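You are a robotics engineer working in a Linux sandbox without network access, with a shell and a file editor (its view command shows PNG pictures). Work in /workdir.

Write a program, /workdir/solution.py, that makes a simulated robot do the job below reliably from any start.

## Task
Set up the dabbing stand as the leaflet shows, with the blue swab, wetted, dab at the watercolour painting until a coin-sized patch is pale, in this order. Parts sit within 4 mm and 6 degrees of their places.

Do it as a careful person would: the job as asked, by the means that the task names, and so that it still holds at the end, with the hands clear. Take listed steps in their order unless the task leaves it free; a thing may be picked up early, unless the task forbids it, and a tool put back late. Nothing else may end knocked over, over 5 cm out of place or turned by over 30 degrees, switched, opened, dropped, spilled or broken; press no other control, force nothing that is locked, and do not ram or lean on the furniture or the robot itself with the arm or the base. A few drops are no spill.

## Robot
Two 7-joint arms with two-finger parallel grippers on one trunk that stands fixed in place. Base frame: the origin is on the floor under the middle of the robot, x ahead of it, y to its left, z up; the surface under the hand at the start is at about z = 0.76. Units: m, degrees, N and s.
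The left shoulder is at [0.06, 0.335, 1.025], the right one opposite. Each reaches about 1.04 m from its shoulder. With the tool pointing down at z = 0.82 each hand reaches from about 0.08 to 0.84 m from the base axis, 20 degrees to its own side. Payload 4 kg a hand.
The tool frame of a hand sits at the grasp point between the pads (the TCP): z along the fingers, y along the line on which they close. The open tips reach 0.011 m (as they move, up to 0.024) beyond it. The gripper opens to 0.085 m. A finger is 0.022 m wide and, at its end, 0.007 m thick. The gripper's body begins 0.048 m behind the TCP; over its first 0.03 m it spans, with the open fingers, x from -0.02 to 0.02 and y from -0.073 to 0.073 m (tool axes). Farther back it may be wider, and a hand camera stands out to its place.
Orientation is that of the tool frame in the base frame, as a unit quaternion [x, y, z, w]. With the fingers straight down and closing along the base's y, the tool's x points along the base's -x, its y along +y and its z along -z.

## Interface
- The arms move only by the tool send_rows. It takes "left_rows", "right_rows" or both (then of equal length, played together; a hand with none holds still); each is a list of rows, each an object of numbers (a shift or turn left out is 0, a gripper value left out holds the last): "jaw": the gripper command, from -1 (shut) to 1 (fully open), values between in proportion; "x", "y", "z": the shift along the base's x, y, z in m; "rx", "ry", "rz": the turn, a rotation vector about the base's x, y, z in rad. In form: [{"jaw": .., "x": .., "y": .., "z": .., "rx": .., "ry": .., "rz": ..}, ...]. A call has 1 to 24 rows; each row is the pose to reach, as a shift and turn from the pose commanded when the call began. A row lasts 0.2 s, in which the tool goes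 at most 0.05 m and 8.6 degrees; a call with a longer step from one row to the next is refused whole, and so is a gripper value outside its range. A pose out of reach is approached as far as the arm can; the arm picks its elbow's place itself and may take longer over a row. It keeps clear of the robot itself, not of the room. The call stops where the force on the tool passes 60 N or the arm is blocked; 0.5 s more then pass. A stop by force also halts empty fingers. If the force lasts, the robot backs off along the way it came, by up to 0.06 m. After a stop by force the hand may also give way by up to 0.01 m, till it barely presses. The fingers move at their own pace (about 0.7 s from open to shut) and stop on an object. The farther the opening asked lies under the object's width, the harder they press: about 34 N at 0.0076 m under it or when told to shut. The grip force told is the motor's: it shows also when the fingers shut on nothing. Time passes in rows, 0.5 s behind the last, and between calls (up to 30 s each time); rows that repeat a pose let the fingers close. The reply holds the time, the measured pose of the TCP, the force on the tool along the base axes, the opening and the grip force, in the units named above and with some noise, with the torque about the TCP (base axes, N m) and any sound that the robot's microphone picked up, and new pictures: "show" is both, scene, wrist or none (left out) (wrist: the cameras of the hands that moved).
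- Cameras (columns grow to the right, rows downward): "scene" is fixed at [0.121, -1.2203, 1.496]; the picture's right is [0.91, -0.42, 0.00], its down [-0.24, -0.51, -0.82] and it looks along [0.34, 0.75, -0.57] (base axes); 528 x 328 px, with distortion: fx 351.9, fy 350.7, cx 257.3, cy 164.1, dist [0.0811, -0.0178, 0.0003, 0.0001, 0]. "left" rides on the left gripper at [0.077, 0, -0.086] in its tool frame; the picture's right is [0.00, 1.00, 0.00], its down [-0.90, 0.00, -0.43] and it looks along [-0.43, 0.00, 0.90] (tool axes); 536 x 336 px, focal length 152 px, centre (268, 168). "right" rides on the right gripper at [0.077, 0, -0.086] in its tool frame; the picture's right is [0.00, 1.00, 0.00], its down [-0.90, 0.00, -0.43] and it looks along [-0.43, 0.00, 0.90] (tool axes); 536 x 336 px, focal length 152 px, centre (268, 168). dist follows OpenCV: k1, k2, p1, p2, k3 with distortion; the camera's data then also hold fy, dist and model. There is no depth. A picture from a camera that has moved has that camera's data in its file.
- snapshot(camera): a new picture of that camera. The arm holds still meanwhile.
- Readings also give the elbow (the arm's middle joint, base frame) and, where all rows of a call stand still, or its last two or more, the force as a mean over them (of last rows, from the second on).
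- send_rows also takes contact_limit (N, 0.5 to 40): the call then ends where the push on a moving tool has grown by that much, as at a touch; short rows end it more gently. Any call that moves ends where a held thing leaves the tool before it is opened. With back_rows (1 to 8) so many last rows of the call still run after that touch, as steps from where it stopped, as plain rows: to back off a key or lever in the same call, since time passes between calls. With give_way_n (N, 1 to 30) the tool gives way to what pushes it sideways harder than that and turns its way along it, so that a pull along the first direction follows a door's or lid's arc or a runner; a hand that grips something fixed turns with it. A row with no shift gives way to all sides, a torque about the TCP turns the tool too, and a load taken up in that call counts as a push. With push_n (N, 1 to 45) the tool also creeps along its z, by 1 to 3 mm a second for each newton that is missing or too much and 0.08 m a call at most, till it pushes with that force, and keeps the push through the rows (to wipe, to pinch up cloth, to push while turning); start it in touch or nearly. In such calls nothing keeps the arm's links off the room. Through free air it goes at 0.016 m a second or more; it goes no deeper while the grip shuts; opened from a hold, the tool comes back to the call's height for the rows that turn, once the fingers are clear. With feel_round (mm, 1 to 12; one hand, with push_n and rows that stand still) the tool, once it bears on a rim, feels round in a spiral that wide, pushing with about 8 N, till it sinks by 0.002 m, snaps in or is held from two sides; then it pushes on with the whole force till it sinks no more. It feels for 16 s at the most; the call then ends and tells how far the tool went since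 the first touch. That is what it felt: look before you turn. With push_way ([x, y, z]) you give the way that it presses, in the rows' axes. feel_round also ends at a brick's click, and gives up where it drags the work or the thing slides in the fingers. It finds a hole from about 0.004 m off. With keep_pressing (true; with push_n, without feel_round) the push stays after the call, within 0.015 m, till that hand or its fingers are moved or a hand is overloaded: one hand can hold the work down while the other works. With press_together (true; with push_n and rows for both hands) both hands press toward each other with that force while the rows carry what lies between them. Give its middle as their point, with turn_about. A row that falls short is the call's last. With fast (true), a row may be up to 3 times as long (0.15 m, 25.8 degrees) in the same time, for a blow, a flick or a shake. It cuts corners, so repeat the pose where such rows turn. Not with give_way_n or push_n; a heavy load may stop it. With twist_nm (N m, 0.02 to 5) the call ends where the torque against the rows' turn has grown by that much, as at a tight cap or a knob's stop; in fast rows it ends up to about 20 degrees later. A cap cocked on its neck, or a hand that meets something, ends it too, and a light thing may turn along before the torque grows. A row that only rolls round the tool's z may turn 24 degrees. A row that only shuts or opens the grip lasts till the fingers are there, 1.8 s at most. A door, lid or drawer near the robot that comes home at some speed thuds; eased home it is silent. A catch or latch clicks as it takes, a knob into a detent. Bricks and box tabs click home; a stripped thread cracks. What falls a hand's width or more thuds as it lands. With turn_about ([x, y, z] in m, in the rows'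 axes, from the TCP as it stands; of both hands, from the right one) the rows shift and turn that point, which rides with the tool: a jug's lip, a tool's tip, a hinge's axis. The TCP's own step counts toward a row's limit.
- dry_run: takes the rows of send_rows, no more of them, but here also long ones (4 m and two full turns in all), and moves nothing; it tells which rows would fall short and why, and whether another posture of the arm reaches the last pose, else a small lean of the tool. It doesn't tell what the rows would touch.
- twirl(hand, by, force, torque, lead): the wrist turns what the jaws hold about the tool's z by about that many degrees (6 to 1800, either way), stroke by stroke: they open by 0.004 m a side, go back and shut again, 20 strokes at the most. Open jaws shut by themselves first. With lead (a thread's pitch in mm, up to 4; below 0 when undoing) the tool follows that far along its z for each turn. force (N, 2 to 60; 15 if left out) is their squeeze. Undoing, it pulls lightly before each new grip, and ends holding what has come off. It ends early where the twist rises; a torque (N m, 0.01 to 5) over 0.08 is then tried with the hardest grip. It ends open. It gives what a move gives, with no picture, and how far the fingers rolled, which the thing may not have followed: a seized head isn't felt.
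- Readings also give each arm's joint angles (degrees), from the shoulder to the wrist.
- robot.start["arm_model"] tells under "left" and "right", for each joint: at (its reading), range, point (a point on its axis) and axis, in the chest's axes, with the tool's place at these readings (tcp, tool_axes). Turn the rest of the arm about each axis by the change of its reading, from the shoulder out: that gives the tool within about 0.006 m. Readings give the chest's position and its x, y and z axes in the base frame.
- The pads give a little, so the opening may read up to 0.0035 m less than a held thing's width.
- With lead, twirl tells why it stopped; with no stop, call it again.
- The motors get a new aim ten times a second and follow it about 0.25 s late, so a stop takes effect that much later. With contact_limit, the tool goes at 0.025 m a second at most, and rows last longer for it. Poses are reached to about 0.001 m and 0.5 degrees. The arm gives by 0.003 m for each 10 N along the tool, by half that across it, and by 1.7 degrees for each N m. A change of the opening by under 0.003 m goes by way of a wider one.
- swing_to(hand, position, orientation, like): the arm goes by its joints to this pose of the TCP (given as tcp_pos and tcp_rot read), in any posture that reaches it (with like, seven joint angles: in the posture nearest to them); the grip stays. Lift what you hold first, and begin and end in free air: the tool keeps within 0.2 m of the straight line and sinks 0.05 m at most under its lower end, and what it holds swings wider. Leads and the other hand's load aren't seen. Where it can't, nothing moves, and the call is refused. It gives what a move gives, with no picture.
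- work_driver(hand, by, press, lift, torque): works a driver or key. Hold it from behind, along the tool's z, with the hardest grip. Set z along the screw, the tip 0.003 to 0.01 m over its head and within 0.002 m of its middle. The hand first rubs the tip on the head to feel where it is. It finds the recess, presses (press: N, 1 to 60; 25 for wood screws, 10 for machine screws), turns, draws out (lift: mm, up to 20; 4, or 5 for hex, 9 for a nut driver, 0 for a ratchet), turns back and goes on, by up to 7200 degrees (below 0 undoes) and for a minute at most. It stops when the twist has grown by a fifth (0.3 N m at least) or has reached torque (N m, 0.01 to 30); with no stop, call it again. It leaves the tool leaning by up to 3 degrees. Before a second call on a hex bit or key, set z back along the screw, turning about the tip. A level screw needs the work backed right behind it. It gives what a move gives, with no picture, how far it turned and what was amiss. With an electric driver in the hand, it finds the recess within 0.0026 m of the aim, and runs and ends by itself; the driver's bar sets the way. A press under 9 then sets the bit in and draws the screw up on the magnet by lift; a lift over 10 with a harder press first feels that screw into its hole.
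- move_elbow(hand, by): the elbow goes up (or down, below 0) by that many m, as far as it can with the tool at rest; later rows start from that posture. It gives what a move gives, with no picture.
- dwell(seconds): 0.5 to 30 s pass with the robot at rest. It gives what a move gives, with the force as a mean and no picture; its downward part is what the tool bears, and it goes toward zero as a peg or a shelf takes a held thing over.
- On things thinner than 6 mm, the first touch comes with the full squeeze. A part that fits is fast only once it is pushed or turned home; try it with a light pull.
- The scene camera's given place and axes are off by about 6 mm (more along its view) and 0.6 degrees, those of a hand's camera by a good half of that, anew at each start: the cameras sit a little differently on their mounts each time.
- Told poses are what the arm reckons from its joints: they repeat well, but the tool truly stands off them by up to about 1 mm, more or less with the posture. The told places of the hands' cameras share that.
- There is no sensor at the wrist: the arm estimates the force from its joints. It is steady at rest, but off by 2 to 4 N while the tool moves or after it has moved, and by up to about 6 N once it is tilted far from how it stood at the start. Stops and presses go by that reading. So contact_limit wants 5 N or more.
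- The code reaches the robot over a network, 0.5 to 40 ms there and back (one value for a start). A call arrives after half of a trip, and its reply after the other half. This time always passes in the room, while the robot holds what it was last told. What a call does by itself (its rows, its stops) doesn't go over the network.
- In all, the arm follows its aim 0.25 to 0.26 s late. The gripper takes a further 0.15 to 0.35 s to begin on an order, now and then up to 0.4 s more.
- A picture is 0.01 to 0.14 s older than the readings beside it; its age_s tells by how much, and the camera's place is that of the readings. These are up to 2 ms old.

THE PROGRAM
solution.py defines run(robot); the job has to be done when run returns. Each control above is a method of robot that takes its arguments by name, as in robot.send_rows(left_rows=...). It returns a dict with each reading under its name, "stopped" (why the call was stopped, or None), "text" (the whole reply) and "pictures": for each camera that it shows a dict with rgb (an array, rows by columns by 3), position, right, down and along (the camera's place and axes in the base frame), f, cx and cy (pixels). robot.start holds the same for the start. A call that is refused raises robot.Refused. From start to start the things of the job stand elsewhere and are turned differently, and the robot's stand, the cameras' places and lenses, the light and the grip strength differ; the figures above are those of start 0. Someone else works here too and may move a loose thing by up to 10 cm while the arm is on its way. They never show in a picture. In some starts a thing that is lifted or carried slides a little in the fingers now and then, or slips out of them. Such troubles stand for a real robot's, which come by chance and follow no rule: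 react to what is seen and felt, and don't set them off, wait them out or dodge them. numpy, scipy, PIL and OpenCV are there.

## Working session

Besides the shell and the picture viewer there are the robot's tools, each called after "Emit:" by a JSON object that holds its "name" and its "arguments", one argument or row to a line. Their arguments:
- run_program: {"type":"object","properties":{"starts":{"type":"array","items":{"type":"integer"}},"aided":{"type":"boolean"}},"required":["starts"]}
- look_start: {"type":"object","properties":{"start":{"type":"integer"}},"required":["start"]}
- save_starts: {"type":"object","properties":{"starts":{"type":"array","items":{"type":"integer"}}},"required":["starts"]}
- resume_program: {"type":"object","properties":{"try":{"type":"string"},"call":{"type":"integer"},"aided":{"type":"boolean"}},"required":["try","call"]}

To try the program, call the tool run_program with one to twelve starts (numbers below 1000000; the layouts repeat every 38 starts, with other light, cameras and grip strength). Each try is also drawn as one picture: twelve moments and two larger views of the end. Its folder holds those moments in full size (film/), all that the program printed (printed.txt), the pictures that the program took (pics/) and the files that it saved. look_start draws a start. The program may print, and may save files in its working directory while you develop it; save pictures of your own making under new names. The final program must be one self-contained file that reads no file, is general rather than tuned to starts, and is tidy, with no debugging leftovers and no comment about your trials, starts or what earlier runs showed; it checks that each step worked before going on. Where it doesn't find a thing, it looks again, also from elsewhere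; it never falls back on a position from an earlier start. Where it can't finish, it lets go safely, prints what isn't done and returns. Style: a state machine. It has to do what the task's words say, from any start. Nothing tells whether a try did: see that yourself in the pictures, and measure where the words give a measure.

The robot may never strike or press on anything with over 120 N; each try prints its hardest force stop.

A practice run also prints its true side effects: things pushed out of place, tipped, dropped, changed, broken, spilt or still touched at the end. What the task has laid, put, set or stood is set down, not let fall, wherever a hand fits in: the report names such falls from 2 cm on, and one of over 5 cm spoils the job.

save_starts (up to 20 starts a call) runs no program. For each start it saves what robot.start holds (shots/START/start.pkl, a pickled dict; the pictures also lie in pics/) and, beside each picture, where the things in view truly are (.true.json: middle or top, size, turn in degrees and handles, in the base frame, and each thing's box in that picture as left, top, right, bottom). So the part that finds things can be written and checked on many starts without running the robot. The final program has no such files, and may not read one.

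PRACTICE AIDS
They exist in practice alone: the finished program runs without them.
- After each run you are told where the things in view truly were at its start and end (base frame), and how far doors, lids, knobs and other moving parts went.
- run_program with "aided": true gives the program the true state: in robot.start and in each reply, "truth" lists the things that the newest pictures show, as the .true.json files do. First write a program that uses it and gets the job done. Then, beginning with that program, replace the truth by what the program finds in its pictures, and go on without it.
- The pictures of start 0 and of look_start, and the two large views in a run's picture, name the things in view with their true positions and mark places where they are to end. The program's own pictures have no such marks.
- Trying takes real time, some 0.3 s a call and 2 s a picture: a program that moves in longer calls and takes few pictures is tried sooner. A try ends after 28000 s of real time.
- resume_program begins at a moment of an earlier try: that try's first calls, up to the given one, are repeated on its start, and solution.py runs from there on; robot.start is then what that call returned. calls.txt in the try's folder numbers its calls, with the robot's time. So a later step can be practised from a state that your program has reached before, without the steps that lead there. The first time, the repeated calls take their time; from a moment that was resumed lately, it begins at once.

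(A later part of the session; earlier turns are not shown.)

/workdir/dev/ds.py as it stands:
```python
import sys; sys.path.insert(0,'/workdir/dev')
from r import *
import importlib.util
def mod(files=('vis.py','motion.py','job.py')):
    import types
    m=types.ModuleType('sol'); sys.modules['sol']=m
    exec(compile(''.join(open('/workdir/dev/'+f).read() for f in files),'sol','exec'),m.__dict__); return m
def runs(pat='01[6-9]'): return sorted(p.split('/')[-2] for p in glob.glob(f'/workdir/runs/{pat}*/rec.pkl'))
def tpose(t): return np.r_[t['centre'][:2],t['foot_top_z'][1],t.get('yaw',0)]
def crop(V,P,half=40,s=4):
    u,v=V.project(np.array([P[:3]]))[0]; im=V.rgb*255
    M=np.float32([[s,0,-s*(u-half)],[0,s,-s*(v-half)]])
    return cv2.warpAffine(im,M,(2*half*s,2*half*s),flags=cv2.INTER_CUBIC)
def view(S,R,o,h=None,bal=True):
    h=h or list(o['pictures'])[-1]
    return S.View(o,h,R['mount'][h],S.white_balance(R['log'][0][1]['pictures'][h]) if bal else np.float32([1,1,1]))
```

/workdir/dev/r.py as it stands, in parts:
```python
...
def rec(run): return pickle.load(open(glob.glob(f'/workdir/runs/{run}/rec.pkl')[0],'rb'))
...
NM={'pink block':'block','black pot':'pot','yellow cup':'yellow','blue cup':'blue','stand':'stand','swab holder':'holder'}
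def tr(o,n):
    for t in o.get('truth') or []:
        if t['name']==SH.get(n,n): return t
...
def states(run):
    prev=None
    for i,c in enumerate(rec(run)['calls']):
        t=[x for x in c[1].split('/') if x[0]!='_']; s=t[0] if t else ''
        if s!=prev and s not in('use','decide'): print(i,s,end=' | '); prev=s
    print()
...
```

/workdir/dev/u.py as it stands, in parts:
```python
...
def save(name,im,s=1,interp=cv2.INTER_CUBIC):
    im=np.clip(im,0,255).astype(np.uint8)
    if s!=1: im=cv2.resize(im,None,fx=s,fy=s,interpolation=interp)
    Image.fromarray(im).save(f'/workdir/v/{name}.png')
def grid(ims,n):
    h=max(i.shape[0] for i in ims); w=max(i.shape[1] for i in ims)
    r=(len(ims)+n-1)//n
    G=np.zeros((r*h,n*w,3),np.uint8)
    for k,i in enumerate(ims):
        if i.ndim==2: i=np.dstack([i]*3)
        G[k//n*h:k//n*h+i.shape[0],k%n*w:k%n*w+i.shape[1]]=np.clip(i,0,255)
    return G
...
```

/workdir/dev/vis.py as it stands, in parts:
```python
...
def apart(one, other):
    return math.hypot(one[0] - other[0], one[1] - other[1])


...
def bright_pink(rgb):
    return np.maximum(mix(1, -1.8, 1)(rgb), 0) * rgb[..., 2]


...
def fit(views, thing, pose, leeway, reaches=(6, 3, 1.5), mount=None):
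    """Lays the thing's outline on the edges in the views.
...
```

```bash
cd /workdir/dev; cat > t59.py <<'E'
from ds import *
S=mod()
for run in runs('02[2468]'):
    R=rec(run)
    pics={c:o for t,o,c in R['log']}
    for c,fn,name,nv,pose,m,v in R['fits']:
        if c not in pics or fn not in('fit_part','close_on','wet_swab'): continue
        t=tr(pics[c],NM[name])
        if not t or 'foot_top_z' not in t: continue
        e=S.apart(pose,t['centre'])
        if 0.003<e<0.02 or (m<0.7 and fn!='wet_swab'): print(run,c,R['calls'][c][1][-30:],fn,name,nv,'m%.2f'%m,((pose[:3]-tpose(t)[:3])*1000).round(1),t)
E
python3 t59.py | cut -c1-330; grep -h . /workdir/runs/027_start5015/printed.txt; python3 -c "
from r import *
states('028_start5015')"
```

```text
024_start1026 44 _main/_run_code/seat_part/look fit_part pink block 1 m0.98 [ 0.1 -3.1 -2.8] {'name': 'pink blotting block', 'centre': [0.472, -0.072, 0.786], 'size': [0.06, 0.036, 0.028], 'yaw': 3.0, 'tilt': 0, 'foot_top_z': [0.772, 0.8]}
024_start1026 51 _main/_run_code/pick_part/look fit_part black pot 2 m0.00 [ 42.4 -33.5  -2.1] {'name': 'black swab pot', 'centre': [0.449, -0.236, 0.78], 'size': [0.034, 0.034, 0.04], 'yaw': -54.0, 'tilt': 0, 'foot_top_z': [0.76, 0.8]}
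024_start1026 51 _main/_run_code/pick_part/look fit_part black pot 2 m0.00 [ 43.9 -34.  -12.8] {'name': 'black swab pot', 'centre': [0.449, -0.236, 0.78], 'size': [0.034, 0.034, 0.04], 'yaw': -54.0, 'tilt': 0, 'foot_top_z': [0.76, 0.8]}
024_start1026 51 _main/_run_code/pick_part/look fit_part black pot 2 m0.00 [ 43.7 -34.1 -11.7] {'name': 'black swab pot', 'centre': [0.449, -0.236, 0.78], 'size': [0.034, 0.034, 0.04], 'yaw': -54.0, 'tilt': 0, 'foot_top_z': [0.76, 0.8]}
024_start1026 51 _main/_run_code/pick_part/look fit_part black pot 2 m0.00 [ 43.5 -34.  -10.2] {'name': 'black swab pot', 'centre': [0.449, -0.236, 0.78], 'size': [0.034, 0.034, 0.04], 'yaw': -54.0, 'tilt': 0, 'foot_top_z': [0.76, 0.8]}
024_start1026 51 _main/_run_code/pick_part/look fit_part black pot 2 m0.00 [ 43.1 -34.   -7.9] {'name': 'black swab pot', 'centre': [0.449, -0.236, 0.78], 'size': [0.034, 0.034, 0.04], 'yaw': -54.0, 'tilt': 0, 'foot_top_z': [0.76, 0.8]}
024_start1026 51 _main/_run_code/pick_part/look fit_part black pot 2 m0.00 [ 42.9 -33.9  -6.3] {'name': 'black swab pot', 'centre': [0.449, -0.236, 0.78], 'size': [0.034, 0.034, 0.04], 'yaw': -54.0, 'tilt': 0, 'foot_top_z': [0.76, 0.8]}
024_start1026 51 _main/_run_code/pick_part/look fit_part black pot 2 m0.00 [ 43.  -33.8  -5.7] {'name': 'black swab pot', 'centre': [0.449, -0.236, 0.78], 'size': [0.034, 0.034, 0.04], 'yaw': -54.0, 'tilt': 0, 'foot_top_z': [0.76, 0.8]}
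024_start1026 51 _main/_run_code/pick_part/look fit_part black pot 2 m0.00 [ 43.  -33.7  -5.7] {'name': 'black swab pot', 'centre': [0.449, -0.236, 0.78], 'size': [0.034, 0.034, 0.04], 'yaw': -54.0, 'tilt': 0, 'foot_top_z': [0.76, 0.8]}
024_start1026 51 _main/_run_code/pick_part/look fit_part black pot 2 m0.00 [ 43.1 -33.7  -6.4] {'name': 'black swab pot', 'centre': [0.449, -0.236, 0.78], 'size': [0.034, 0.034, 0.04], 'yaw': -54.0, 'tilt': 0, 'foot_top_z': [0.76, 0.8]}
024_start1026 51 _main/_run_code/pick_part/look fit_part black pot 2 m0.00 [ 43.3 -33.8  -8.2] {'name': 'black swab pot', 'centre': [0.449, -0.236, 0.78], 'size': [0.034, 0.034, 0.04], 'yaw': -54.0, 'tilt': 0, 'foot_top_z': [0.76, 0.8]}
024_start1026 51 _main/_run_code/pick_part/look fit_part black pot 2 m0.00 [ 43.6 -33.8 -10.4] {'name': 'black swab pot', 'centre': [0.449, -0.236, 0.78], 'size': [0.034, 0.034, 0.04], 'yaw': -54.0, 'tilt': 0, 'foot_top_z': [0.76, 0.8]}
024_start1026 51 _main/_run_code/pick_part/look fit_part black pot 2 m0.00 [ 43.9 -33.9 -12.3] {'name': 'black swab pot', 'centre': [0.449, -0.236, 0.78], 'size': [0.034, 0.034, 0.04], 'yaw': -54.0, 'tilt': 0, 'foot_top_z': [0.76, 0.8]}
024_start1026 51 _main/_run_code/pick_part/look fit_part black pot 2 m0.00 [ 43.9 -34.  -12.8] {'name': 'black swab pot', 'centre': [0.449, -0.236, 0.78], 'size': [0.034, 0.034, 0.04], 'yaw': -54.0, 'tilt': 0, 'foot_top_z': [0.76, 0.8]}
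024_start1026 154 un_code/wet_swab/carry_swab/go wet_swab blue cup 1 m0.84 [ 4.8 -3.2 -3.9] {'name': 'blue water cup', 'centre': [0.559, -0.094, 0.794], 'size': [0.052, 0.052, 0.044], 'yaw': 127.0, 'tilt': 0, 'foot_top_z': [0.772, 0.816]}
024_start1026 179 un_code/wet_swab/carry_swab/go wet_swab blue cup 1 m0.88 [ 5.7 -3.7 -5. ] {'name': 'blue water cup', 'centre': [0.559, -0.094, 0.794], 'size': [0.052, 0.052, 0.044], 'yaw': 127.0, 'tilt': 0, 'foot_top_z': [0.772, 0.816]}
024_start1026 280 un_code/wet_swab/carry_swab/go wet_swab blue cup 1 m0.86 [ 7.9 -5.2 -7.2] {'name': 'blue water cup', 'centre': [0.559, -0.094, 0.794], 'size': [0.052, 0.052, 0.044], 'yaw': 127.0, 'tilt': 0, 'foot_top_z': [0.772, 0.816]}
024_start1034 59 _main/_run_code/pick_part/look fit_part black pot 2 m0.00 [-51.4  12.8  -1.6] {'name': 'black swab pot', 'centre': [0.531, 0.158, 0.78], 'size': [0.034, 0.034, 0.04], 'yaw': -25.0, 'tilt': 0, 'foot_top_z': [0.76, 0.8]}
024_start1034 59 _main/_run_code/pick_part/look fit_part black pot 2 m0.00 [-48.1  14.  -21.2] {'name': 'black swab pot', 'centre': [0.531, 0.158, 0.78], 'size': [0.034, 0.034, 0.04], 'yaw': -25.0, 'tilt': 0, 'foot_top_z': [0.76, 0.8]}
024_start1034 59 _main/_run_code/pick_part/look fit_part black pot 2 m0.00 [-48.3  14.  -20.4] {'name': 'black swab pot', 'centre': [0.531, 0.158, 0.78], 'size': [0.034, 0.034, 0.04], 'yaw': -25.0, 'tilt': 0, 'foot_top_z': [0.76, 0.8]}
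024_start1034 59 _main/_run_code/pick_part/look fit_part black pot 2 m0.00 [-51.4  12.8  -1.6] {'name': 'black swab pot', 'centre': [0.531, 0.158, 0.78], 'size': [0.034, 0.034, 0.04], 'yaw': -25.0, 'tilt': 0, 'foot_top_z': [0.76, 0.8]}
024_start1034 59 _main/_run_code/pick_part/look fit_part black pot 2 m0.00 [-51.8  14.1  -1.6] {'name': 'black swab pot', 'centre': [0.531, 0.158, 0.78], 'size': [0.034, 0.034, 0.04], 'yaw': -25.0, 'tilt': 0, 'foot_top_z': [0.76, 0.8]}
024_start1034 59 _main/_run_code/pick_part/look fit_part black pot 2 m0.00 [-50.6  13.   -5.9] {'name': 'black swab pot', 'centre': [0.531, 0.158, 0.78], 'size': [0.034, 0.034, 0.04], 'yaw': -25.0, 'tilt': 0, 'foot_top_z': [0.76, 0.8]}
024_start1034 59 _main/_run_code/pick_part/look fit_part black pot 2 m0.00 [-50.5  13.1  -6.1] {'name': 'black swab pot', 'centre': [0.531, 0.158, 0.78], 'size': [0.034, 0.034, 0.04], 'yaw': -25.0, 'tilt': 0, 'foot_top_z': [0.76, 0.8]}
024_start1034 59 _main/_run_code/pick_part/look fit_part black pot 2 m0.00 [-50.4  13.2  -6.7] {'name': 'black swab pot', 'centre': [0.531, 0.158, 0.78], 'size': [0.034, 0.034, 0.04], 'yaw': -25.0, 'tilt': 0, 'foot_top_z': [0.76, 0.8]}
024_start1034 59 _main/_run_code/pick_part/look fit_part black pot 2 m0.00 [-50.3  13.4  -7.9] {'name': 'black swab pot', 'centre': [0.531, 0.158, 0.78], 'size': [0.034, 0.034, 0.04], 'yaw': -25.0, 'tilt': 0, 'foot_top_z': [0.76, 0.8]}
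024_start1034 59 _main/_run_code/pick_part/look fit_part black pot 2 m0.00 [-49.9  13.6 -10.7] {'name': 'black swab pot', 'centre': [0.531, 0.158, 0.78], 'size': [0.034, 0.034, 0.04], 'yaw': -25.0, 'tilt': 0, 'foot_top_z': [0.76, 0.8]}
024_start1034 59 _main/_run_code/pick_part/look fit_part black pot 2 m0.00 [-49.   13.8 -16.5] {'name': 'black swab pot', 'centre': [0.531, 0.158, 0.78], 'size': [0.034, 0.034, 0.04], 'yaw': -25.0, 'tilt': 0, 'foot_top_z': [0.76, 0.8]}
024_start1034 59 _main/_run_code/pick_part/look fit_part black pot 2 m0.00 [-48.3  13.9 -20.5] {'name': 'black swab pot', 'centre': [0.531, 0.158, 0.78], 'size': [0.034, 0.034, 0.04], 'yaw': -25.0, 'tilt': 0, 'foot_top_z': [0.76, 0.8]}
024_start1034 59 _main/_run_code/pick_part/look fit_part black pot 2 m0.00 [-48.1  14.  -21.5] {'name': 'black swab pot', 'centre': [0.531, 0.158, 0.78], 'size': [0.034, 0.034, 0.04], 'yaw': -25.0, 'tilt': 0, 'foot_top_z': [0.76, 0.8]}
024_start1035 89 run_code/pick_part/close_on/go close_on blue cup 1 m0.64 [-0.5  0.2 -0.3] {'name': 'blue water cup', 'centre': [0.508, 0.083, 0.788], 'size': [0.052, 0.052, 0.044], 'yaw': -95.0, 'tilt': 0, 'foot_top_z': [0.766, 0.81]}
024_start1044 58 _main/_run_code/pick_part/look fit_part black pot 2 m0.05 [-10.3 -97.8   1.8] {'name': 'black swab pot', 'centre': [0.277, 0.129, 0.78], 'size': [0.034, 0.034, 0.04], 'yaw': 3.0, 'tilt': 0, 'foot_top_z': [0.76, 0.8]}
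024_start1044 58 _main/_run_code/pick_part/look fit_part black pot 2 m0.03 [-10.7 -98.    4.6] {'name': 'black swab pot', 'centre': [0.277, 0.129, 0.78], 'size': [0.034, 0.034, 0.04], 'yaw': 3.0, 'tilt': 0, 'foot_top_z': [0.76, 0.8]}
024_start1044 58 _main/_run_code/pick_part/look fit_part black pot 2 m0.05 [-10.9 -98.2   6.3] {'name': 'black swab pot', 'centre': [0.277, 0.129, 0.78], 'size': [0.034, 0.034, 0.04], 'yaw': 3.0, 'tilt': 0, 'foot_top_z': [0.76, 0.8]}
024_start1044 58 _main/_run_code/pick_part/look fit_part black pot 2 m0.03 [-10.3 -98.1   2.6] {'name': 'black swab pot', 'centre': [0.277, 0.129, 0.78], 'size': [0.034, 0.034, 0.04], 'yaw': 3.0, 'tilt': 0, 'foot_top_z': [0.76, 0.8]}
024_start1044 58 _main/_run_code/pick_part/look fit_part black pot 2 m0.03 [-11.1 -98.4   7.9] {'name': 'black swab pot', 'centre': [0.277, 0.129, 0.78], 'size': [0.034, 0.034, 0.04], 'yaw': 3.0, 'tilt': 0, 'foot_top_z': [0.76, 0.8]}
024_start1044 58 _main/_run_code/pick_part/look fit_part black pot 2 m0.03 [-10.5 -98.1   4. ] {'name': 'black swab pot', 'centre': [0.277, 0.129, 0.78], 'size': [0.034, 0.034, 0.04], 'yaw': 3.0, 'tilt': 0, 'foot_top_z': [0.76, 0.8]}
024_start1044 58 _main/_run_code/pick_part/look fit_part black pot 2 m0.03 [-10.8 -98.2   6.3] {'name': 'black swab pot', 'centre': [0.277, 0.129, 0.78], 'size': [0.034, 0.034, 0.04], 'yaw': 3.0, 'tilt': 0, 'foot_top_z': [0.76, 0.8]}
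024_start1044 58 _main/_run_code/pick_part/look fit_part black pot 2 m0.03 [-10.3 -97.9   2.9] {'name': 'black swab pot', 'centre': [0.277, 0.129, 0.78], 'size': [0.034, 0.034, 0.04], 'yaw': 3.0, 'tilt': 0, 'foot_top_z': [0.76, 0.8]}
024_start1044 58 _main/_run_code/pick_part/look fit_part black pot 2 m0.05 [-10.2 -97.7   1.4] {'name': 'black swab pot', 'centre': [0.277, 0.129, 0.78], 'size': [0.034, 0.034, 0.04], 'yaw': 3.0, 'tilt': 0, 'foot_top_z': [0.76, 0.8]}
024_start1044 58 _main/_run_code/pick_part/look fit_part black pot 2 m0.05 [-10.1 -97.6   0.3] {'name': 'black swab pot', 'centre': [0.277, 0.129, 0.78], 'size': [0.034, 0.034, 0.04], 'yaw': 3.0, 'tilt': 0, 'foot_top_z': [0.76, 0.8]}
024_start1044 58 _main/_run_code/pick_part/look fit_part black pot 2 m0.05 [-10.1 -97.5  -0.3] {'name': 'black swab pot', 'centre': [0.277, 0.129, 0.78], 'size': [0.034, 0.034, 0.04], 'yaw': 3.0, 'tilt': 0, 'foot_top_z': [0.76, 0.8]}
024_start1044 58 _main/_run_code/pick_part/look fit_part black pot 2 m0.05 [-10.1 -97.5   0.1] {'name': 'black swab pot', 'centre': [0.277, 0.129, 0.78], 'size': [0.034, 0.034, 0.04], 'yaw': 3.0, 'tilt': 0, 'foot_top_z': [0.76, 0.8]}
024_start1044 58 _main/_run_code/pick_part/look fit_part black pot 2 m0.03 [-10.2 -97.7   1. ] {'name': 'black swab pot', 'centre': [0.277, 0.129, 0.78], 'size': [0.034, 0.034, 0.04], 'yaw': 3.0, 'tilt': 0, 'foot_top_z': [0.76, 0.8]}
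024_start1044 98 run_code/pick_part/close_on/go close_on blue cup 1 m0.70 [ 1.1  0.2 -0.1] {'name': 'blue water cup', 'centre': [0.423, 0.15, 0.788], 'size': [0.052, 0.052, 0.044], 'yaw': -87.0, 'tilt': 0, 'foot_top_z': [0.766, 0.81]}
024_start1046 95 _main/_run_code/pick_part/look fit_part blue cup 2 m0.68 [ 0.6 -0.6 -1.2] {'name': 'blue water cup', 'centre': [0.468, 0.215, 0.788], 'size': [0.052, 0.052, 0.044], 'yaw': -107.0, 'tilt': 0, 'foot_top_z': [0.766, 0.81]}
024_start1046 95 _main/_run_code/pick_part/look fit_part blue cup 2 m0.59 [ 0.9 -0.9 -3.1] {'name': 'blue water cup', 'centre': [0.468, 0.215, 0.788], 'size': [0.052, 0.052, 0.044], 'yaw': -107.0, 'tilt': 0, 'foot_top_z': [0.766, 0.81]}
024_start1046 95 _main/_run_code/pick_part/look fit_part blue cup 2 m0.64 [ 1.1 -1.5 -2.7] {'name': 'blue water cup', 'centre': [0.468, 0.215, 0.788], 'size': [0.052, 0.052, 0.044], 'yaw': -107.0, 'tilt': 0, 'foot_top_z': [0.766, 0.81]}
024_start1046 95 _main/_run_code/pick_part/look fit_part blue cup 2 m0.59 [ 1.4 -1.6 -2.8] {'name': 'blue water cup', 'centre': [0.468, 0.215, 0.788], 'size': [0.052, 0.052, 0.044], 'yaw': -107.0, 'tilt': 0, 'foot_top_z': [0.766, 0.81]}
024_start1046 95 _main/_run_code/pick_part/look fit_part blue cup 2 m0.57 [ 1.3 -1.7 -1.3] {'name': 'blue water cup', 'centre': [0.468, 0.215, 0.788], 'size': [0.052, 0.052, 0.044], 'yaw': -107.0, 'tilt': 0, 'foot_top_z': [0.766, 0.81]}
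024_start1046 95 _main/_run_code/pick_part/look fit_part blue cup 2 m0.52 [ 1.2 -1.7  0.5] {'name': 'blue water cup', 'centre': [0.468, 0.215, 0.788], 'size': [0.052, 0.052, 0.044], 'yaw': -107.0, 'tilt': 0, 'foot_top_z': [0.766, 0.81]}
024_start1046 95 _main/_run_code/pick_part/look fit_part blue cup 2 m0.54 [ 1.3 -1.5  0.7] {'name': 'blue water cup', 'centre': [0.468, 0.215, 0.788], 'size': [0.052, 0.052, 0.044], 'yaw': -107.0, 'tilt': 0, 'foot_top_z': [0.766, 0.81]}
024_start1046 95 _main/_run_code/pick_part/look fit_part blue cup 2 m0.55 [ 0.7 -1.3  3.8] {'name': 'blue water cup', 'centre': [0.468, 0.215, 0.788], 'size': [0.052, 0.052, 0.044], 'yaw': -107.0, 'tilt': 0, 'foot_top_z': [0.766, 0.81]}
024_start1046 95 _main/_run_code/pick_part/look fit_part blue cup 2 m0.52 [ 0.7 -1.   3.3] {'name': 'blue water cup', 'centre': [0.468, 0.215, 0.788], 'size': [0.052, 0.052, 0.044], 'yaw': -107.0, 'tilt': 0, 'foot_top_z': [0.766, 0.81]}
024_start1046 95 _main/_run_code/pick_part/look fit_part blue cup 2 m0.46 [ 1.9 -0.5 -5.2] {'name': 'blue water cup', 'centre': [0.468, 0.215, 0.788], 'size': [0.052, 0.052, 0.044], 'yaw': -107.0, 'tilt': 0, 'foot_top_z': [0.766, 0.81]}
024_start1046 95 _main/_run_code/pick_part/look fit_part blue cup 2 m0.57 [ 1.1 -0.4 -2.7] {'name': 'blue water cup', 'centre': [0.468, 0.215, 0.788], 'size': [0.052, 0.052, 0.044], 'yaw': -107.0, 'tilt': 0, 'foot_top_z': [0.766, 0.81]}
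024_start1046 95 _main/_run_code/pick_part/look fit_part blue cup 2 m0.64 [ 0.8 -0.4 -2. ] {'name': 'blue water cup', 'centre': [0.468, 0.215, 0.788], 'size': [0.052, 0.052, 0.044], 'yaw': -107.0, 'tilt': 0, 'foot_top_z': [0.766, 0.81]}
024_start1046 110 ain/_run_code/check_stand/look fit_part pink block 1 m0.77 [ 2.9 -4.1 -0. ] {'name': 'pink blotting block', 'centre': [0.452, -0.066, 0.786], 'size': [0.06, 0.036, 0.028], 'yaw': 81.0, 'tilt': 0, 'foot_top_z': [0.772, 0.8]}
024_start1048 103 ain/_run_code/check_stand/look fit_part pink block 1 m0.62 [ 5.  -1.6 -0. ] {'name': 'pink blotting block', 'centre': [0.456, -0.057, 0.786], 'size': [0.06, 0.036, 0.028], 'yaw': -100.0, 'tilt': 0, 'foot_top_z': [0.772, 0.8]}
024_start1048 103 ain/_run_code/check_stand/look fit_part pink block 1 m0.69 [-1.2  0.3  2.7] {'name': 'pink blotting block', 'centre': [0.456, -0.057, 0.786], 'size': [0.06, 0.036, 0.028], 'yaw': -100.0, 'tilt': 0, 'foot_top_z': [0.772, 0.8]}
024_start1048 103 ain/_run_code/check_stand/look fit_part pink block 1 m0.64 [ 4.6 -1.  -0.4] {'name': 'pink blotting block', 'centre': [0.456, -0.057, 0.786], 'size': [0.06, 0.036, 0.028], 'yaw': -100.0, 'tilt': 0, 'foot_top_z': [0.772, 0.8]}
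024_start1048 103 ain/_run_code/check_stand/look fit_part pink block 1 m0.44 [-1.4 -0.7 -0.5] {'name': 'pink blotting block', 'centre': [0.456, -0.057, 0.786], 'size': [0.06, 0.036, 0.028], 'yaw': -100.0, 'tilt': 0, 'foot_top_z': [0.772, 0.8]}
024_start1048 103 ain/_run_code/check_stand/look fit_part pink block 1 m0.23 [-1.5 -3.  -0.5] {'name': 'pink blotting block', 'centre': [0.456, -0.057, 0.786], 'size': [0.06, 0.036, 0.028], 'yaw': -100.0, 'tilt': 0, 'foot_top_z': [0.772, 0.8]}
024_start1048 103 ain/_run_code/check_stand/look fit_part pink block 1 m0.67 [-2.5 -0.4  7.4] {'name': 'pink blotting block', 'centre': [0.456, -0.057, 0.786], 'size': [0.06, 0.036, 0.028], 'yaw': -100.0, 'tilt': 0, 'foot_top_z': [0.772, 0.8]}
< truncated lines 65-122 >
....052, 0.052, 0.044], 'yaw': -36.0, 'tilt': 0, 'foot_top_z': [0.766, 0.81]}
026_start1077 306 ain/_run_code/check_stand/look fit_part pink block 1 m0.97 [  3.9  -1.1 -10.4] {'name': 'pink blotting block', 'centre': [0.51, -0.105, 0.786], 'size': [0.06, 0.036, 0.028], 'yaw': -89.0, 'tilt': 0, 'foot_top_z': [0.772, 0.8]}
026_start1077 306 ain/_run_code/check_stand/look fit_part pink block 1 m0.69 [-0.9 -0.6  9. ] {'name': 'pink blotting block', 'centre': [0.51, -0.105, 0.786], 'size': [0.06, 0.036, 0.028], 'yaw': -89.0, 'tilt': 0, 'foot_top_z': [0.772, 0.8]}
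026_start1077 306 ain/_run_code/check_stand/look fit_part pink block 1 m0.97 [ 2.3 -2.  -3.2] {'name': 'pink blotting block', 'centre': [0.51, -0.105, 0.786], 'size': [0.06, 0.036, 0.028], 'yaw': -89.0, 'tilt': 0, 'foot_top_z': [0.772, 0.8]}
026_start1077 306 ain/_run_code/check_stand/look fit_part pink block 1 m0.98 [  4.7  -2.3 -13. ] {'name': 'pink blotting block', 'centre': [0.51, -0.105, 0.786], 'size': [0.06, 0.036, 0.028], 'yaw': -89.0, 'tilt': 0, 'foot_top_z': [0.772, 0.8]}
026_start1077 306 ain/_run_code/check_stand/look fit_part pink block 1 m0.98 [  6.4  -2.3 -20.5] {'name': 'pink blotting block', 'centre': [0.51, -0.105, 0.786], 'size': [0.06, 0.036, 0.028], 'yaw': -89.0, 'tilt': 0, 'foot_top_z': [0.772, 0.8]}
026_start1077 306 ain/_run_code/check_stand/look fit_part pink block 1 m0.97 [  6.5  -1.9 -20.7] {'name': 'pink blotting block', 'centre': [0.51, -0.105, 0.786], 'size': [0.06, 0.036, 0.028], 'yaw': -89.0, 'tilt': 0, 'foot_top_z': [0.772, 0.8]}
026_start1077 306 ain/_run_code/check_stand/look fit_part pink block 1 m0.98 [  6.   -1.5 -18.7] {'name': 'pink blotting block', 'centre': [0.51, -0.105, 0.786], 'size': [0.06, 0.036, 0.028], 'yaw': -89.0, 'tilt': 0, 'foot_top_z': [0.772, 0.8]}
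026_start1079 36 run_code/pick_part/close_on/go close_on pink block 1 m1.00 [ 4.8 -2.7 -6. ] {'name': 'pink blotting block', 'centre': [0.333, -0.063, 0.774], 'size': [0.06, 0.036, 0.028], 'yaw': -40.0, 'tilt': 0, 'foot_top_z': [0.76, 0.788]}
026_start1079 57 _main/_run_code/pick_part/look fit_part black pot 2 m0.00 [-4.  56.5 -1.8] {'name': 'black swab pot', 'centre': [0.347, 0.067, 0.78], 'size': [0.034, 0.034, 0.04], 'yaw': 43.0, 'tilt': 0, 'foot_top_z': [0.76, 0.8]}
026_start1079 95 _main/_run_code/pick_part/look fit_part blue cup 2 m0.70 [ 0.3 -0.7 -0.3] {'name': 'blue water cup', 'centre': [0.525, 0.167, 0.788], 'size': [0.052, 0.052, 0.044], 'yaw': -171.0, 'tilt': 0, 'foot_top_z': [0.766, 0.81]}
026_start1079 95 _main/_run_code/pick_part/look fit_part blue cup 2 m0.59 [-0.4 -0.9  2.2] {'name': 'blue water cup', 'centre': [0.525, 0.167, 0.788], 'size': [0.052, 0.052, 0.044], 'yaw': -171.0, 'tilt': 0, 'foot_top_z': [0.766, 0.81]}
026_start1079 95 _main/_run_code/pick_part/look fit_part blue cup 2 m0.50 [-0.6 -1.2  3.5] {'name': 'blue water cup', 'centre': [0.525, 0.167, 0.788], 'size': [0.052, 0.052, 0.044], 'yaw': -171.0, 'tilt': 0, 'foot_top_z': [0.766, 0.81]}
026_start1079 95 _main/_run_code/pick_part/look fit_part blue cup 2 m0.59 [ 0.6 -1.2 -2.4] {'name': 'blue water cup', 'centre': [0.525, 0.167, 0.788], 'size': [0.052, 0.052, 0.044], 'yaw': -171.0, 'tilt': 0, 'foot_top_z': [0.766, 0.81]}
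026_start1079 95 _main/_run_code/pick_part/look fit_part blue cup 2 m0.64 [ 0.8 -1.3 -2.9] {'name': 'blue water cup', 'centre': [0.525, 0.167, 0.788], 'size': [0.052, 0.052, 0.044], 'yaw': -171.0, 'tilt': 0, 'foot_top_z': [0.766, 0.81]}
026_start1079 95 _main/_run_code/pick_part/look fit_part blue cup 2 m0.64 [ 0.7 -1.2 -1.6] {'name': 'blue water cup', 'centre': [0.525, 0.167, 0.788], 'size': [0.052, 0.052, 0.044], 'yaw': -171.0, 'tilt': 0, 'foot_top_z': [0.766, 0.81]}
026_start1079 95 _main/_run_code/pick_part/look fit_part blue cup 2 m0.62 [ 0.7 -1.2 -0.3] {'name': 'blue water cup', 'centre': [0.525, 0.167, 0.788], 'size': [0.052, 0.052, 0.044], 'yaw': -171.0, 'tilt': 0, 'foot_top_z': [0.766, 0.81]}
026_start1079 95 _main/_run_code/pick_part/look fit_part blue cup 2 m0.52 [ 0.7 -1.   0.4] {'name': 'blue water cup', 'centre': [0.525, 0.167, 0.788], 'size': [0.052, 0.052, 0.044], 'yaw': -171.0, 'tilt': 0, 'foot_top_z': [0.766, 0.81]}
026_start1079 95 _main/_run_code/pick_part/look fit_part blue cup 2 m0.59 [ 0.2 -1.   3.6] {'name': 'blue water cup', 'centre': [0.525, 0.167, 0.788], 'size': [0.052, 0.052, 0.044], 'yaw': -171.0, 'tilt': 0, 'foot_top_z': [0.766, 0.81]}
026_start1079 95 _main/_run_code/pick_part/look fit_part blue cup 2 m0.59 [ 0.1 -0.6  3.5] {'name': 'blue water cup', 'centre': [0.525, 0.167, 0.788], 'size': [0.052, 0.052, 0.044], 'yaw': -171.0, 'tilt': 0, 'foot_top_z': [0.766, 0.81]}
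026_start1079 95 _main/_run_code/pick_part/look fit_part blue cup 2 m0.50 [-0.1 -0.3  2.4] {'name': 'blue water cup', 'centre': [0.525, 0.167, 0.788], 'size': [0.052, 0.052, 0.044], 'yaw': -171.0, 'tilt': 0, 'foot_top_z': [0.766, 0.81]}
026_start1079 95 _main/_run_code/pick_part/look fit_part blue cup 2 m0.52 [ 0.2 -0.1 -1.1] {'name': 'blue water cup', 'centre': [0.525, 0.167, 0.788], 'size': [0.052, 0.052, 0.044], 'yaw': -171.0, 'tilt': 0, 'foot_top_z': [0.766, 0.81]}
026_start1079 95 _main/_run_code/pick_part/look fit_part blue cup 2 m0.55 [-0.2 -0.4  0.6] {'name': 'blue water cup', 'centre': [0.525, 0.167, 0.788], 'size': [0.052, 0.052, 0.044], 'yaw': -171.0, 'tilt': 0, 'foot_top_z': [0.766, 0.81]}
028_start5006 87 run_code/pick_part/close_on/go close_on blue cup 1 m0.68 [ 0.7 -0.3 -0.2] {'name': 'blue water cup', 'centre': [0.519, 0.107, 0.788], 'size': [0.052, 0.052, 0.044], 'yaw': -80.0, 'tilt': 0, 'foot_top_z': [0.766, 0.81]}
028_start5018 87 run_code/pick_part/close_on/go close_on blue cup 1 m0.66 [ 0.9 -1.2  0.1] {'name': 'blue water cup', 'centre': [0.452, 0.106, 0.788], 'size': [0.052, 0.052, 0.044], 'yaw': -122.0, 'tilt': 0, 'foot_top_z': [0.766, 0.81]}
028_start5018 172 ain/_run_code/check_stand/look fit_part pink block 1 m0.59 [0.3 0.6 0.8] {'name': 'pink blotting block', 'centre': [0.505, -0.145, 0.786], 'size': [0.06, 0.036, 0.028], 'yaw': 88.0, 'tilt': 0, 'foot_top_z': [0.772, 0.8]}
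028_start5018 172 ain/_run_code/check_stand/look fit_part pink block 1 m0.69 [ 1.  -1.  -1.6] {'name': 'pink blotting block', 'centre': [0.505, -0.145, 0.786], 'size': [0.06, 0.036, 0.028], 'yaw': 88.0, 'tilt': 0, 'foot_top_z': [0.772, 0.8]}
028_start5018 172 ain/_run_code/check_stand/look fit_part pink block 1 m0.36 [ 16.5  -4.8 -48. ] {'name': 'pink blotting block', 'centre': [0.505, -0.145, 0.786], 'size': [0.06, 0.036, 0.028], 'yaw': 88.0, 'tilt': 0, 'foot_top_z': [0.772, 0.8]}
028_start5018 172 ain/_run_code/check_stand/look fit_part pink block 1 m0.02 [  7.4  -3.3 -22.1] {'name': 'pink blotting block', 'centre': [0.505, -0.145, 0.786], 'size': [0.06, 0.036, 0.028], 'yaw': 88.0, 'tilt': 0, 'foot_top_z': [0.772, 0.8]}
028_start5018 172 ain/_run_code/check_stand/look fit_part pink block 1 m0.59 [-0.3 -1.6 -0.1] {'name': 'pink blotting block', 'centre': [0.505, -0.145, 0.786], 'size': [0.06, 0.036, 0.028], 'yaw': 88.0, 'tilt': 0, 'foot_top_z': [0.772, 0.8]}
028_start5018 172 ain/_run_code/check_stand/look fit_part pink block 1 m0.66 [ 5.5 -1.9  0.5] {'name': 'pink blotting block', 'centre': [0.505, -0.145, 0.786], 'size': [0.06, 0.036, 0.028], 'yaw': 88.0, 'tilt': 0, 'foot_top_z': [0.772, 0.8]}
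028_start5018 172 ain/_run_code/check_stand/look fit_part pink block 1 m0.97 [ 2.4 -2.4 -6.4] {'name': 'pink blotting block', 'centre': [0.505, -0.145, 0.786], 'size': [0.06, 0.036, 0.028], 'yaw': 88.0, 'tilt': 0, 'foot_top_z': [0.772, 0.8]}
028_start5018 172 ain/_run_code/check_stand/look fit_part pink block 1 m1.00 [  4.4  -2.7 -13.8] {'name': 'pink blotting block', 'centre': [0.505, -0.145, 0.786], 'size': [0.06, 0.036, 0.028], 'yaw': 88.0, 'tilt': 0, 'foot_top_z': [0.772, 0.8]}
028_start5018 172 ain/_run_code/check_stand/look fit_part pink block 1 m1.00 [  6.   -2.8 -19.7] {'name': 'pink blotting block', 'centre': [0.505, -0.145, 0.786], 'size': [0.06, 0.036, 0.028], 'yaw': 88.0, 'tilt': 0, 'foot_top_z': [0.772, 0.8]}
028_start5018 172 ain/_run_code/check_stand/look fit_part pink block 1 m1.00 [  6.6  -2.6 -21.8] {'name': 'pink blotting block', 'centre': [0.505, -0.145, 0.786], 'size': [0.06, 0.036, 0.028], 'yaw': 88.0, 'tilt': 0, 'foot_top_z': [0.772, 0.8]}
028_start5018 172 ain/_run_code/check_stand/look fit_part pink block 1 m0.98 [  5.5  -2.1 -17.5] {'name': 'pink blotting block', 'centre': [0.505, -0.145, 0.786], 'size': [0.06, 0.036, 0.028], 'yaw': 88.0, 'tilt': 0, 'foot_top_z': [0.772, 0.8]}
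028_start5027 33 _main/_run_code/pick_part/look fit_part pink block 2 m0.00 [38.9 81.5  3.1] {'name': 'pink blotting block', 'centre': [0.249, -0.001, 0.774], 'size': [0.06, 0.036, 0.028], 'yaw': 178.0, 'tilt': 0, 'foot_top_z': [0.76, 0.788]}
028_start5027 97 _main/_run_code/seat_part/look fit_part blue cup 1 m0.70 [ 0.1  1.8 -0. ] {'name': 'blue water cup', 'centre': [0.425, -0.074, 0.794], 'size': [0.052, 0.052, 0.044], 'yaw': -41.0, 'tilt': 0, 'foot_top_z': [0.772, 0.816]}
028_start5027 97 _main/_run_code/seat_part/look fit_part blue cup 1 m0.12 [  6.5   4.8 -11.8] {'name': 'blue water cup', 'centre': [0.425, -0.074, 0.794], 'size': [0.052, 0.052, 0.044], 'yaw': -41.0, 'tilt': 0, 'foot_top_z': [0.772, 0.816]}
028_start5027 97 _main/_run_code/seat_part/look fit_part blue cup 1 m0.70 [-0.   1.9  0. ] {'name': 'blue water cup', 'centre': [0.425, -0.074, 0.794], 'size': [0.052, 0.052, 0.044], 'yaw': -41.0, 'tilt': 0, 'foot_top_z': [0.772, 0.816]}
028_start5027 97 _main/_run_code/seat_part/look fit_part blue cup 1 m0.62 [  6.8   2.7 -11.6] {'name': 'blue water cup', 'centre': [0.425, -0.074, 0.794], 'size': [0.052, 0.052, 0.044], 'yaw': -41.0, 'tilt': 0, 'foot_top_z': [0.772, 0.816]}
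028_start5027 97 _main/_run_code/seat_part/look fit_part blue cup 1 m0.59 [ 5.9  3.  -9.2] {'name': 'blue water cup', 'centre': [0.425, -0.074, 0.794], 'size': [0.052, 0.052, 0.044], 'yaw': -41.0, 'tilt': 0, 'foot_top_z': [0.772, 0.816]}
028_start5027 97 _main/_run_code/seat_part/look fit_part blue cup 1 m0.62 [  6.6   3.7 -12.8] {'name': 'blue water cup', 'centre': [0.425, -0.074, 0.794], 'size': [0.052, 0.052, 0.044], 'yaw': -41.0, 'tilt': 0, 'foot_top_z': [0.772, 0.816]}
028_start5027 97 _main/_run_code/seat_part/look fit_part blue cup 1 m0.68 [ 4.8  2.6 -8.3] {'name': 'blue water cup', 'centre': [0.425, -0.074, 0.794], 'size': [0.052, 0.052, 0.044], 'yaw': -41.0, 'tilt': 0, 'foot_top_z': [0.772, 0.816]}
028_start5027 97 _main/_run_code/seat_part/look fit_part blue cup 1 m0.68 [ 3.7  2.4 -6. ] {'name': 'blue water cup', 'centre': [0.425, -0.074, 0.794], 'size': [0.052, 0.052, 0.044], 'yaw': -41.0, 'tilt': 0, 'foot_top_z': [0.772, 0.816]}
028_start5027 97 _main/_run_code/seat_part/look fit_part blue cup 1 m0.04 [ 16.4   9.3 -32.2] {'name': 'blue water cup', 'centre': [0.425, -0.074, 0.794], 'size': [0.052, 0.052, 0.044], 'yaw': -41.0, 'tilt': 0, 'foot_top_z': [0.772, 0.816]}
028_start5027 97 _main/_run_code/seat_part/look fit_part blue cup 1 m0.16 [  7.6   3.9 -15.4] {'name': 'blue water cup', 'centre': [0.425, -0.074, 0.794], 'size': [0.052, 0.052, 0.044], 'yaw': -41.0, 'tilt': 0, 'foot_top_z': [0.772, 0.816]}
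028_start5027 97 _main/_run_code/seat_part/look fit_part blue cup 1 m0.16 [ 6.   2.2 -9.7] {'name': 'blue water cup', 'centre': [0.425, -0.074, 0.794], 'size': [0.052, 0.052, 0.044], 'yaw': -41.0, 'tilt': 0, 'foot_top_z': [0.772, 0.816]}
028_start5027 97 _main/_run_code/seat_part/look fit_part blue cup 1 m0.25 [ 6.8  2.9 -9.7] {'name': 'blue water cup', 'centre': [0.425, -0.074, 0.794], 'size': [0.052, 0.052, 0.044], 'yaw': -41.0, 'tilt': 0, 'foot_top_z': [0.772, 0.816]}
028_start5027 102 ain/_run_code/check_stand/look fit_part pink block 1 m0.53 [ 0.3 -0.1 -0. ] {'name': 'pink blotting block', 'centre': [0.45, 0.011, 0.786], 'size': [0.06, 0.036, 0.028], 'yaw': 91.0, 'tilt': 0, 'foot_top_z': [0.772, 0.8]}
028_start5027 102 ain/_run_code/check_stand/look fit_part pink block 1 m0.16 [ 12.6   1.5 -36.8] {'name': 'pink blotting block', 'centre': [0.45, 0.011, 0.786], 'size': [0.06, 0.036, 0.028], 'yaw': 91.0, 'tilt': 0, 'foot_top_z': [0.772, 0.8]}
028_start5027 102 ain/_run_code/check_stand/look fit_part pink block 1 m0.69 [-2.7  2.  10. ] {'name': 'pink blotting block', 'centre': [0.45, 0.011, 0.786], 'size': [0.06, 0.036, 0.028], 'yaw': 91.0, 'tilt': 0, 'foot_top_z': [0.772, 0.8]}
028_start5027 102 ain/_run_code/check_stand/look fit_part pink block 1 m0.69 [-3.1  1.8 11.6] {'name': 'pink blotting block', 'centre': [0.45, 0.011, 0.786], 'size': [0.06, 0.036, 0.028], 'yaw': 91.0, 'tilt': 0, 'foot_top_z': [0.772, 0.8]}
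028_start5027 102 ain/_run_code/check_stand/look fit_part pink block 1 m0.64 [5.8 1.  0.1] {'name': 'pink blotting block', 'centre': [0.45, 0.011, 0.786], 'size': [0.06, 0.036, 0.028], 'yaw': 91.0, 'tilt': 0, 'foot_top_z': [0.772, 0.8]}
028_start5027 102 ain/_run_code/check_stand/look fit_part pink block 1 m0.36 [ 16.4  -7.3 -45.3] {'name': 'pink blotting block', 'centre': [0.45, 0.011, 0.786], 'size': [0.06, 0.036, 0.028], 'yaw': 91.0, 'tilt': 0, 'foot_top_z': [0.772, 0.8]}
028_start5027 102 ain/_run_code/check_stand/look fit_part pink block 1 m0.31 [  47.9   -4.9 -140.9] {'name': 'pink blotting block', 'centre': [0.45, 0.011, 0.786], 'size': [0.06, 0.036, 0.028], 'yaw': 91.0, 'tilt': 0, 'foot_top_z': [0.772, 0.8]}
028_start5027 102 ain/_run_code/check_stand/look fit_part pink block 1 m0.31 [ 32.   -7.1 -93.2] {'name': 'pink blotting block', 'centre': [0.45, 0.011, 0.786], 'size': [0.06, 0.036, 0.028], 'yaw': 91.0, 'tilt': 0, 'foot_top_z': [0.772, 0.8]}
028_start5027 102 ain/_run_code/check_stand/look fit_part pink block 1 m0.16 [  9.9  -0.5 -27. ] {'name': 'pink blotting block', 'centre': [0.45, 0.011, 0.786], 'size': [0.06, 0.036, 0.028], 'yaw': 91.0, 'tilt': 0, 'foot_top_z': [0.772, 0.8]}
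seat_part: the pink block doesn't sit in its recess
The pink block sits in its recess.
The black pot sits in its recess.
The yellow cup sits in its recess.
The blue cup sits in its recess.
check_stand: out of place: yellow cup
The yellow cup sits in its recess.
take_swab: the two views of the holder don't agree
take_swab: the two views of the holder don't agree
take_swab: the two views of the holder don't agree
take_swab: the two views of the holder don't agree
take_swab: the two views of the holder don't agree
take_swab: the two views of the holder don't agree
take_swab: the two views of the holder don't agree
take_swab: the two views of the holder don't agree
take_swab: the two views of the holder don't agree
The pale patch is 27 mm wide; 64% of its colour is gone.
The job is done.
0  | 1 get_ready | 11 calibrate | 27 pick_part | 38 seat_part | 48 pick_part | 63 seat_part | 70 pick_part | 81 seat_part | 91 pick_part | 98 seat_part | 108 check_stand | 111 choose_patch | 115 look_for | 119 swab_in_holder | 120 take_swab | 179 finish | 
```

```bash
cd /workdir/dev; cat > t60.py <<'E'
from ds import *
S=mod()
ims=[]
for run,c in (('028_start5018',172),('028_start5027',102),('024_start1046',110),('024_start1048',103),('026_start1077',306),('026_start1079',36),('026_start1077',37),('026_start1067',37)):
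    R=rec(run); pics={c:o for t,o,c in R['log']}
    V=view(S,R,pics[c]); T=tpose(tr(pics[c],'block'))
    half=24 if c>100 else 60
    im=np.clip(crop(V,T,half,360//(2*half) if c<100 else 7),0,255).astype(np.uint8)
    im=cv2.resize(im,(300,300)); ims.append(im)
    t=S.bright_pink(np.float32(im)/255); ims.append(np.repeat(np.clip(t*500,0,255).astype(np.uint8)[...,None],3,2))
save('a',grid(ims,4))
E
python3 t60.py
```

```text
(no output)
```

View /workdir/v/a.png

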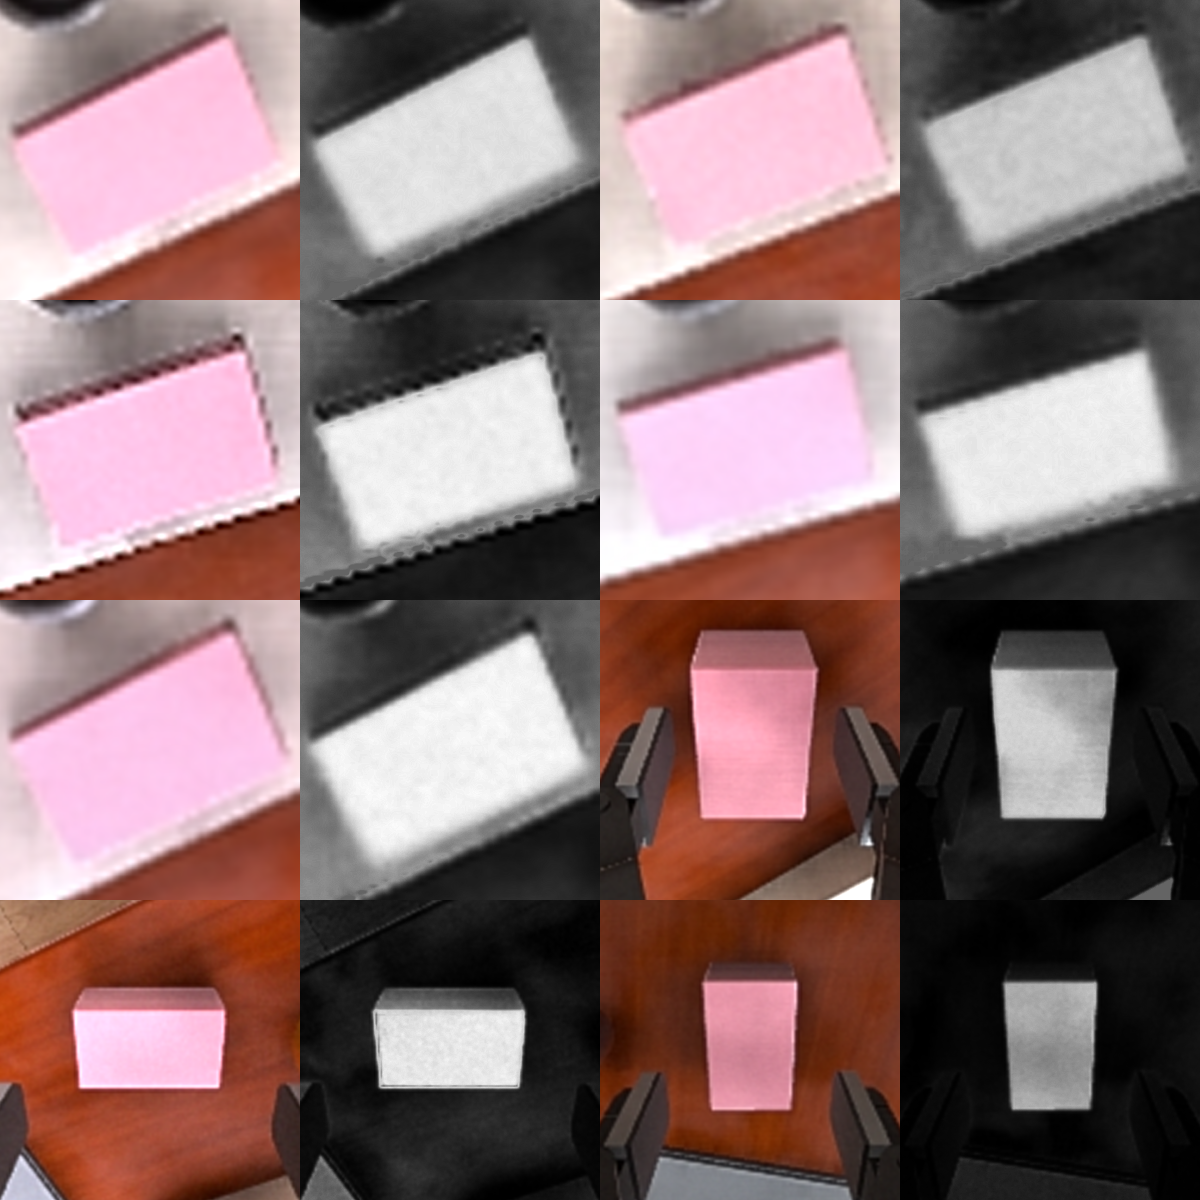

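```bash
cd /workdir/dev; cat > t61.py <<'E'
from ds import *
S=mod()
for run,c in (('026_start1077',37),('026_start1067',37)):
    R=rec(run); pics={c:o for t,o,c in R['log']}
    print(run,[(x[0],x[1],x[3],((x[4]-tpose(tr(pics[c],'block')))*[1000,1000,1000,1]).round(1),round(x[5],2)) for x in R['fits'] if x[2]=='pink block' and c-3<=x[0]<=c+2][:5])
    T=tpose(tr(pics[c],'block'))
    for k in (c-2,c):
        V=view(S,R,pics[k]); f=S.fit([V],S.BLOCK,T,(0.02,0.003,8)); print('  ',k,((f.pose-T)*[1000,1000,1000,1]).round(1),f.match,T)
E
python3 t61.py; python3 r.py 026_start1077 32 38 | cut -c1-150 | head -20
```

```text
026_start1077 [(34, 'fit_part', 2, array([ 62.2, -30.5,   0.6, 180.1]), 0.0), (35, 'fit_rough', 1, array([  1.1,   0. ,   0. , 179.7]), 0.7), (37, 'fit_part', 2, array([  0.9,  -0.6,  -1.3, 180.1]), 0.7), (37, 'fit_part', 2, array([  1.1,  -2.1,  -2.9, 180.1]), 0.62), (37, 'fit_part', 2, array([  1.1,  -1.9,  -3.2, 179.7]), 0.64)]
   35 [ 0.9 -0.4 -0.  -0.3] 0.703125 [   0.312   -0.17     0.788 -115.   ]
   37 [ 0.5 -0.6 -0.6  0.1] 1.0 [   0.312   -0.17     0.788 -115.   ]
026_start1067 [(34, 'fit_part', 2, array([77. , 10.3, -5.3, -0.3]), 0.0), (35, 'fit_rough', 1, array([ 0.3, -0.3,  0.6, -0.3]), 0.69), (37, 'fit_part', 2, array([ 0.2, -0.4,  0. , -0.3]), 0.69), (37, 'fit_part', 2, array([ 0.4, -1.4, -6. , -0.5]), 0.66), (37, 'fit_part', 2, array([ 0.8, -1.2, -5.3, -1.3]), 0.69)]
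   35 [ 0.3 -0.4  0.1 -0.3] 0.703125 [ 0.349 -0.172  0.788 99.   ]
   37 [ 0.2 -0.4  0.  -0.3] 1.0 [ 0.349 -0.172  0.788 99.   ]
32 71s pick_part/look r [ 0.41   -0.2103  0.9298] y-12 t0.3 w0.0853 F [-1. -1.  1.]   
      fit fit_rough yellow cup 1 [ 0.3595 -0.088   0.8044] 0.0 m1.00 v1.00 err [ 0.4651 -0.9674  0.3923] 21.0
      fit fit_rough pink block 1 [ 0.3742 -0.2005  0.7884] 65.1 m1.00 v1.00 err [ 1.2072 -0.5008  0.435 ] 0.1
33 dry _run_code/pick_part/plan_grasp/can_pass every row is in reach
34 73s pick_part/look r [ 0.3739 -0.2008  0.8384] y-25 t0.3 w0.0800 F [ 0. -1.  1.]   
      fit fit_part pink block 2 [ 0.3742 -0.2005  0.7886] 65.1 m0.00 v1.00 err [ 60.176  -29.4877   0.6332] 0.1
35 75s pick_part/look r [ 0.4137 -0.2087  0.9304] y-12 t0.5 w0.0800 F [-1. -1. -1.]   
      fit fit_rough yellow cup 1 [ 0.3593 -0.0882  0.8044] 0.0 m1.00 v1.00 err [ 0.2722 -1.2447  0.369 ] 21.0
      fit fit_rough pink block 1 [ 0.3131 -0.17    0.788 ] 64.7 m0.70 v1.00 err [1.0935 0.0146 0.0019] -0.3
36 dry _run_code/pick_part/plan_grasp/can_pass every row is in reach
37 77s pick_part/look r [ 0.3127 -0.1704  0.8381] y-25 t0.3 w0.0805 F [ 1. -2.  0.]   
      fit fit_part pink block 2 [ 0.3129 -0.1706  0.7867] 65.1 m0.70 v1.00 err [ 0.8814 -0.6333 -1.3423] 0.1
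      fit fit_part pink block 2 [ 0.3131 -0.1721  0.7851] 65.1 m0.62 v1.00 err [ 1.1468 -2.1019 -2.9131] 0.1
      fit fit_part pink block 2 [ 0.3131 -0.1719  0.7848] 64.7 m0.64 v1.00 err [ 1.1192 -1.9312 -3.2113] -0.3
      fit fit_part pink block 2 [ 0.3133 -0.1715  0.785 ] 64.4 m0.66 v1.00 err [ 1.2786 -1.5117 -2.9744] -0.6
      fit fit_part pink block 2 [ 0.3134 -0.1707  0.7835] 65.2 m0.66 v1.00 err [ 1.3778 -0.7333 -4.5441] 0.2
      fit fit_part pink block 2 [ 0.3137 -0.1704  0.7849] 66.1 m0.66 v1.00 err [ 1.7258 -0.4496 -3.1008] 1.1
      fit fit_part pink block 2 [ 0.314  -0.1701  0.7845] 65.4 m0.64 v1.00 err [ 1.9954 -0.1277 -3.457 ] 0.4
      fit fit_part pink block 2 [ 0.3142 -0.1701  0.7847] 65.0 m0.61 v1.00 err [ 2.1892 -0.1196 -3.259 ] 0.0
      fit fit_part pink block 2 [ 0.3142 -0.1703  0.7852] 64.4 m0.69 v1.00 err [ 2.245  -0.3092 -2.8175] -0.6
```

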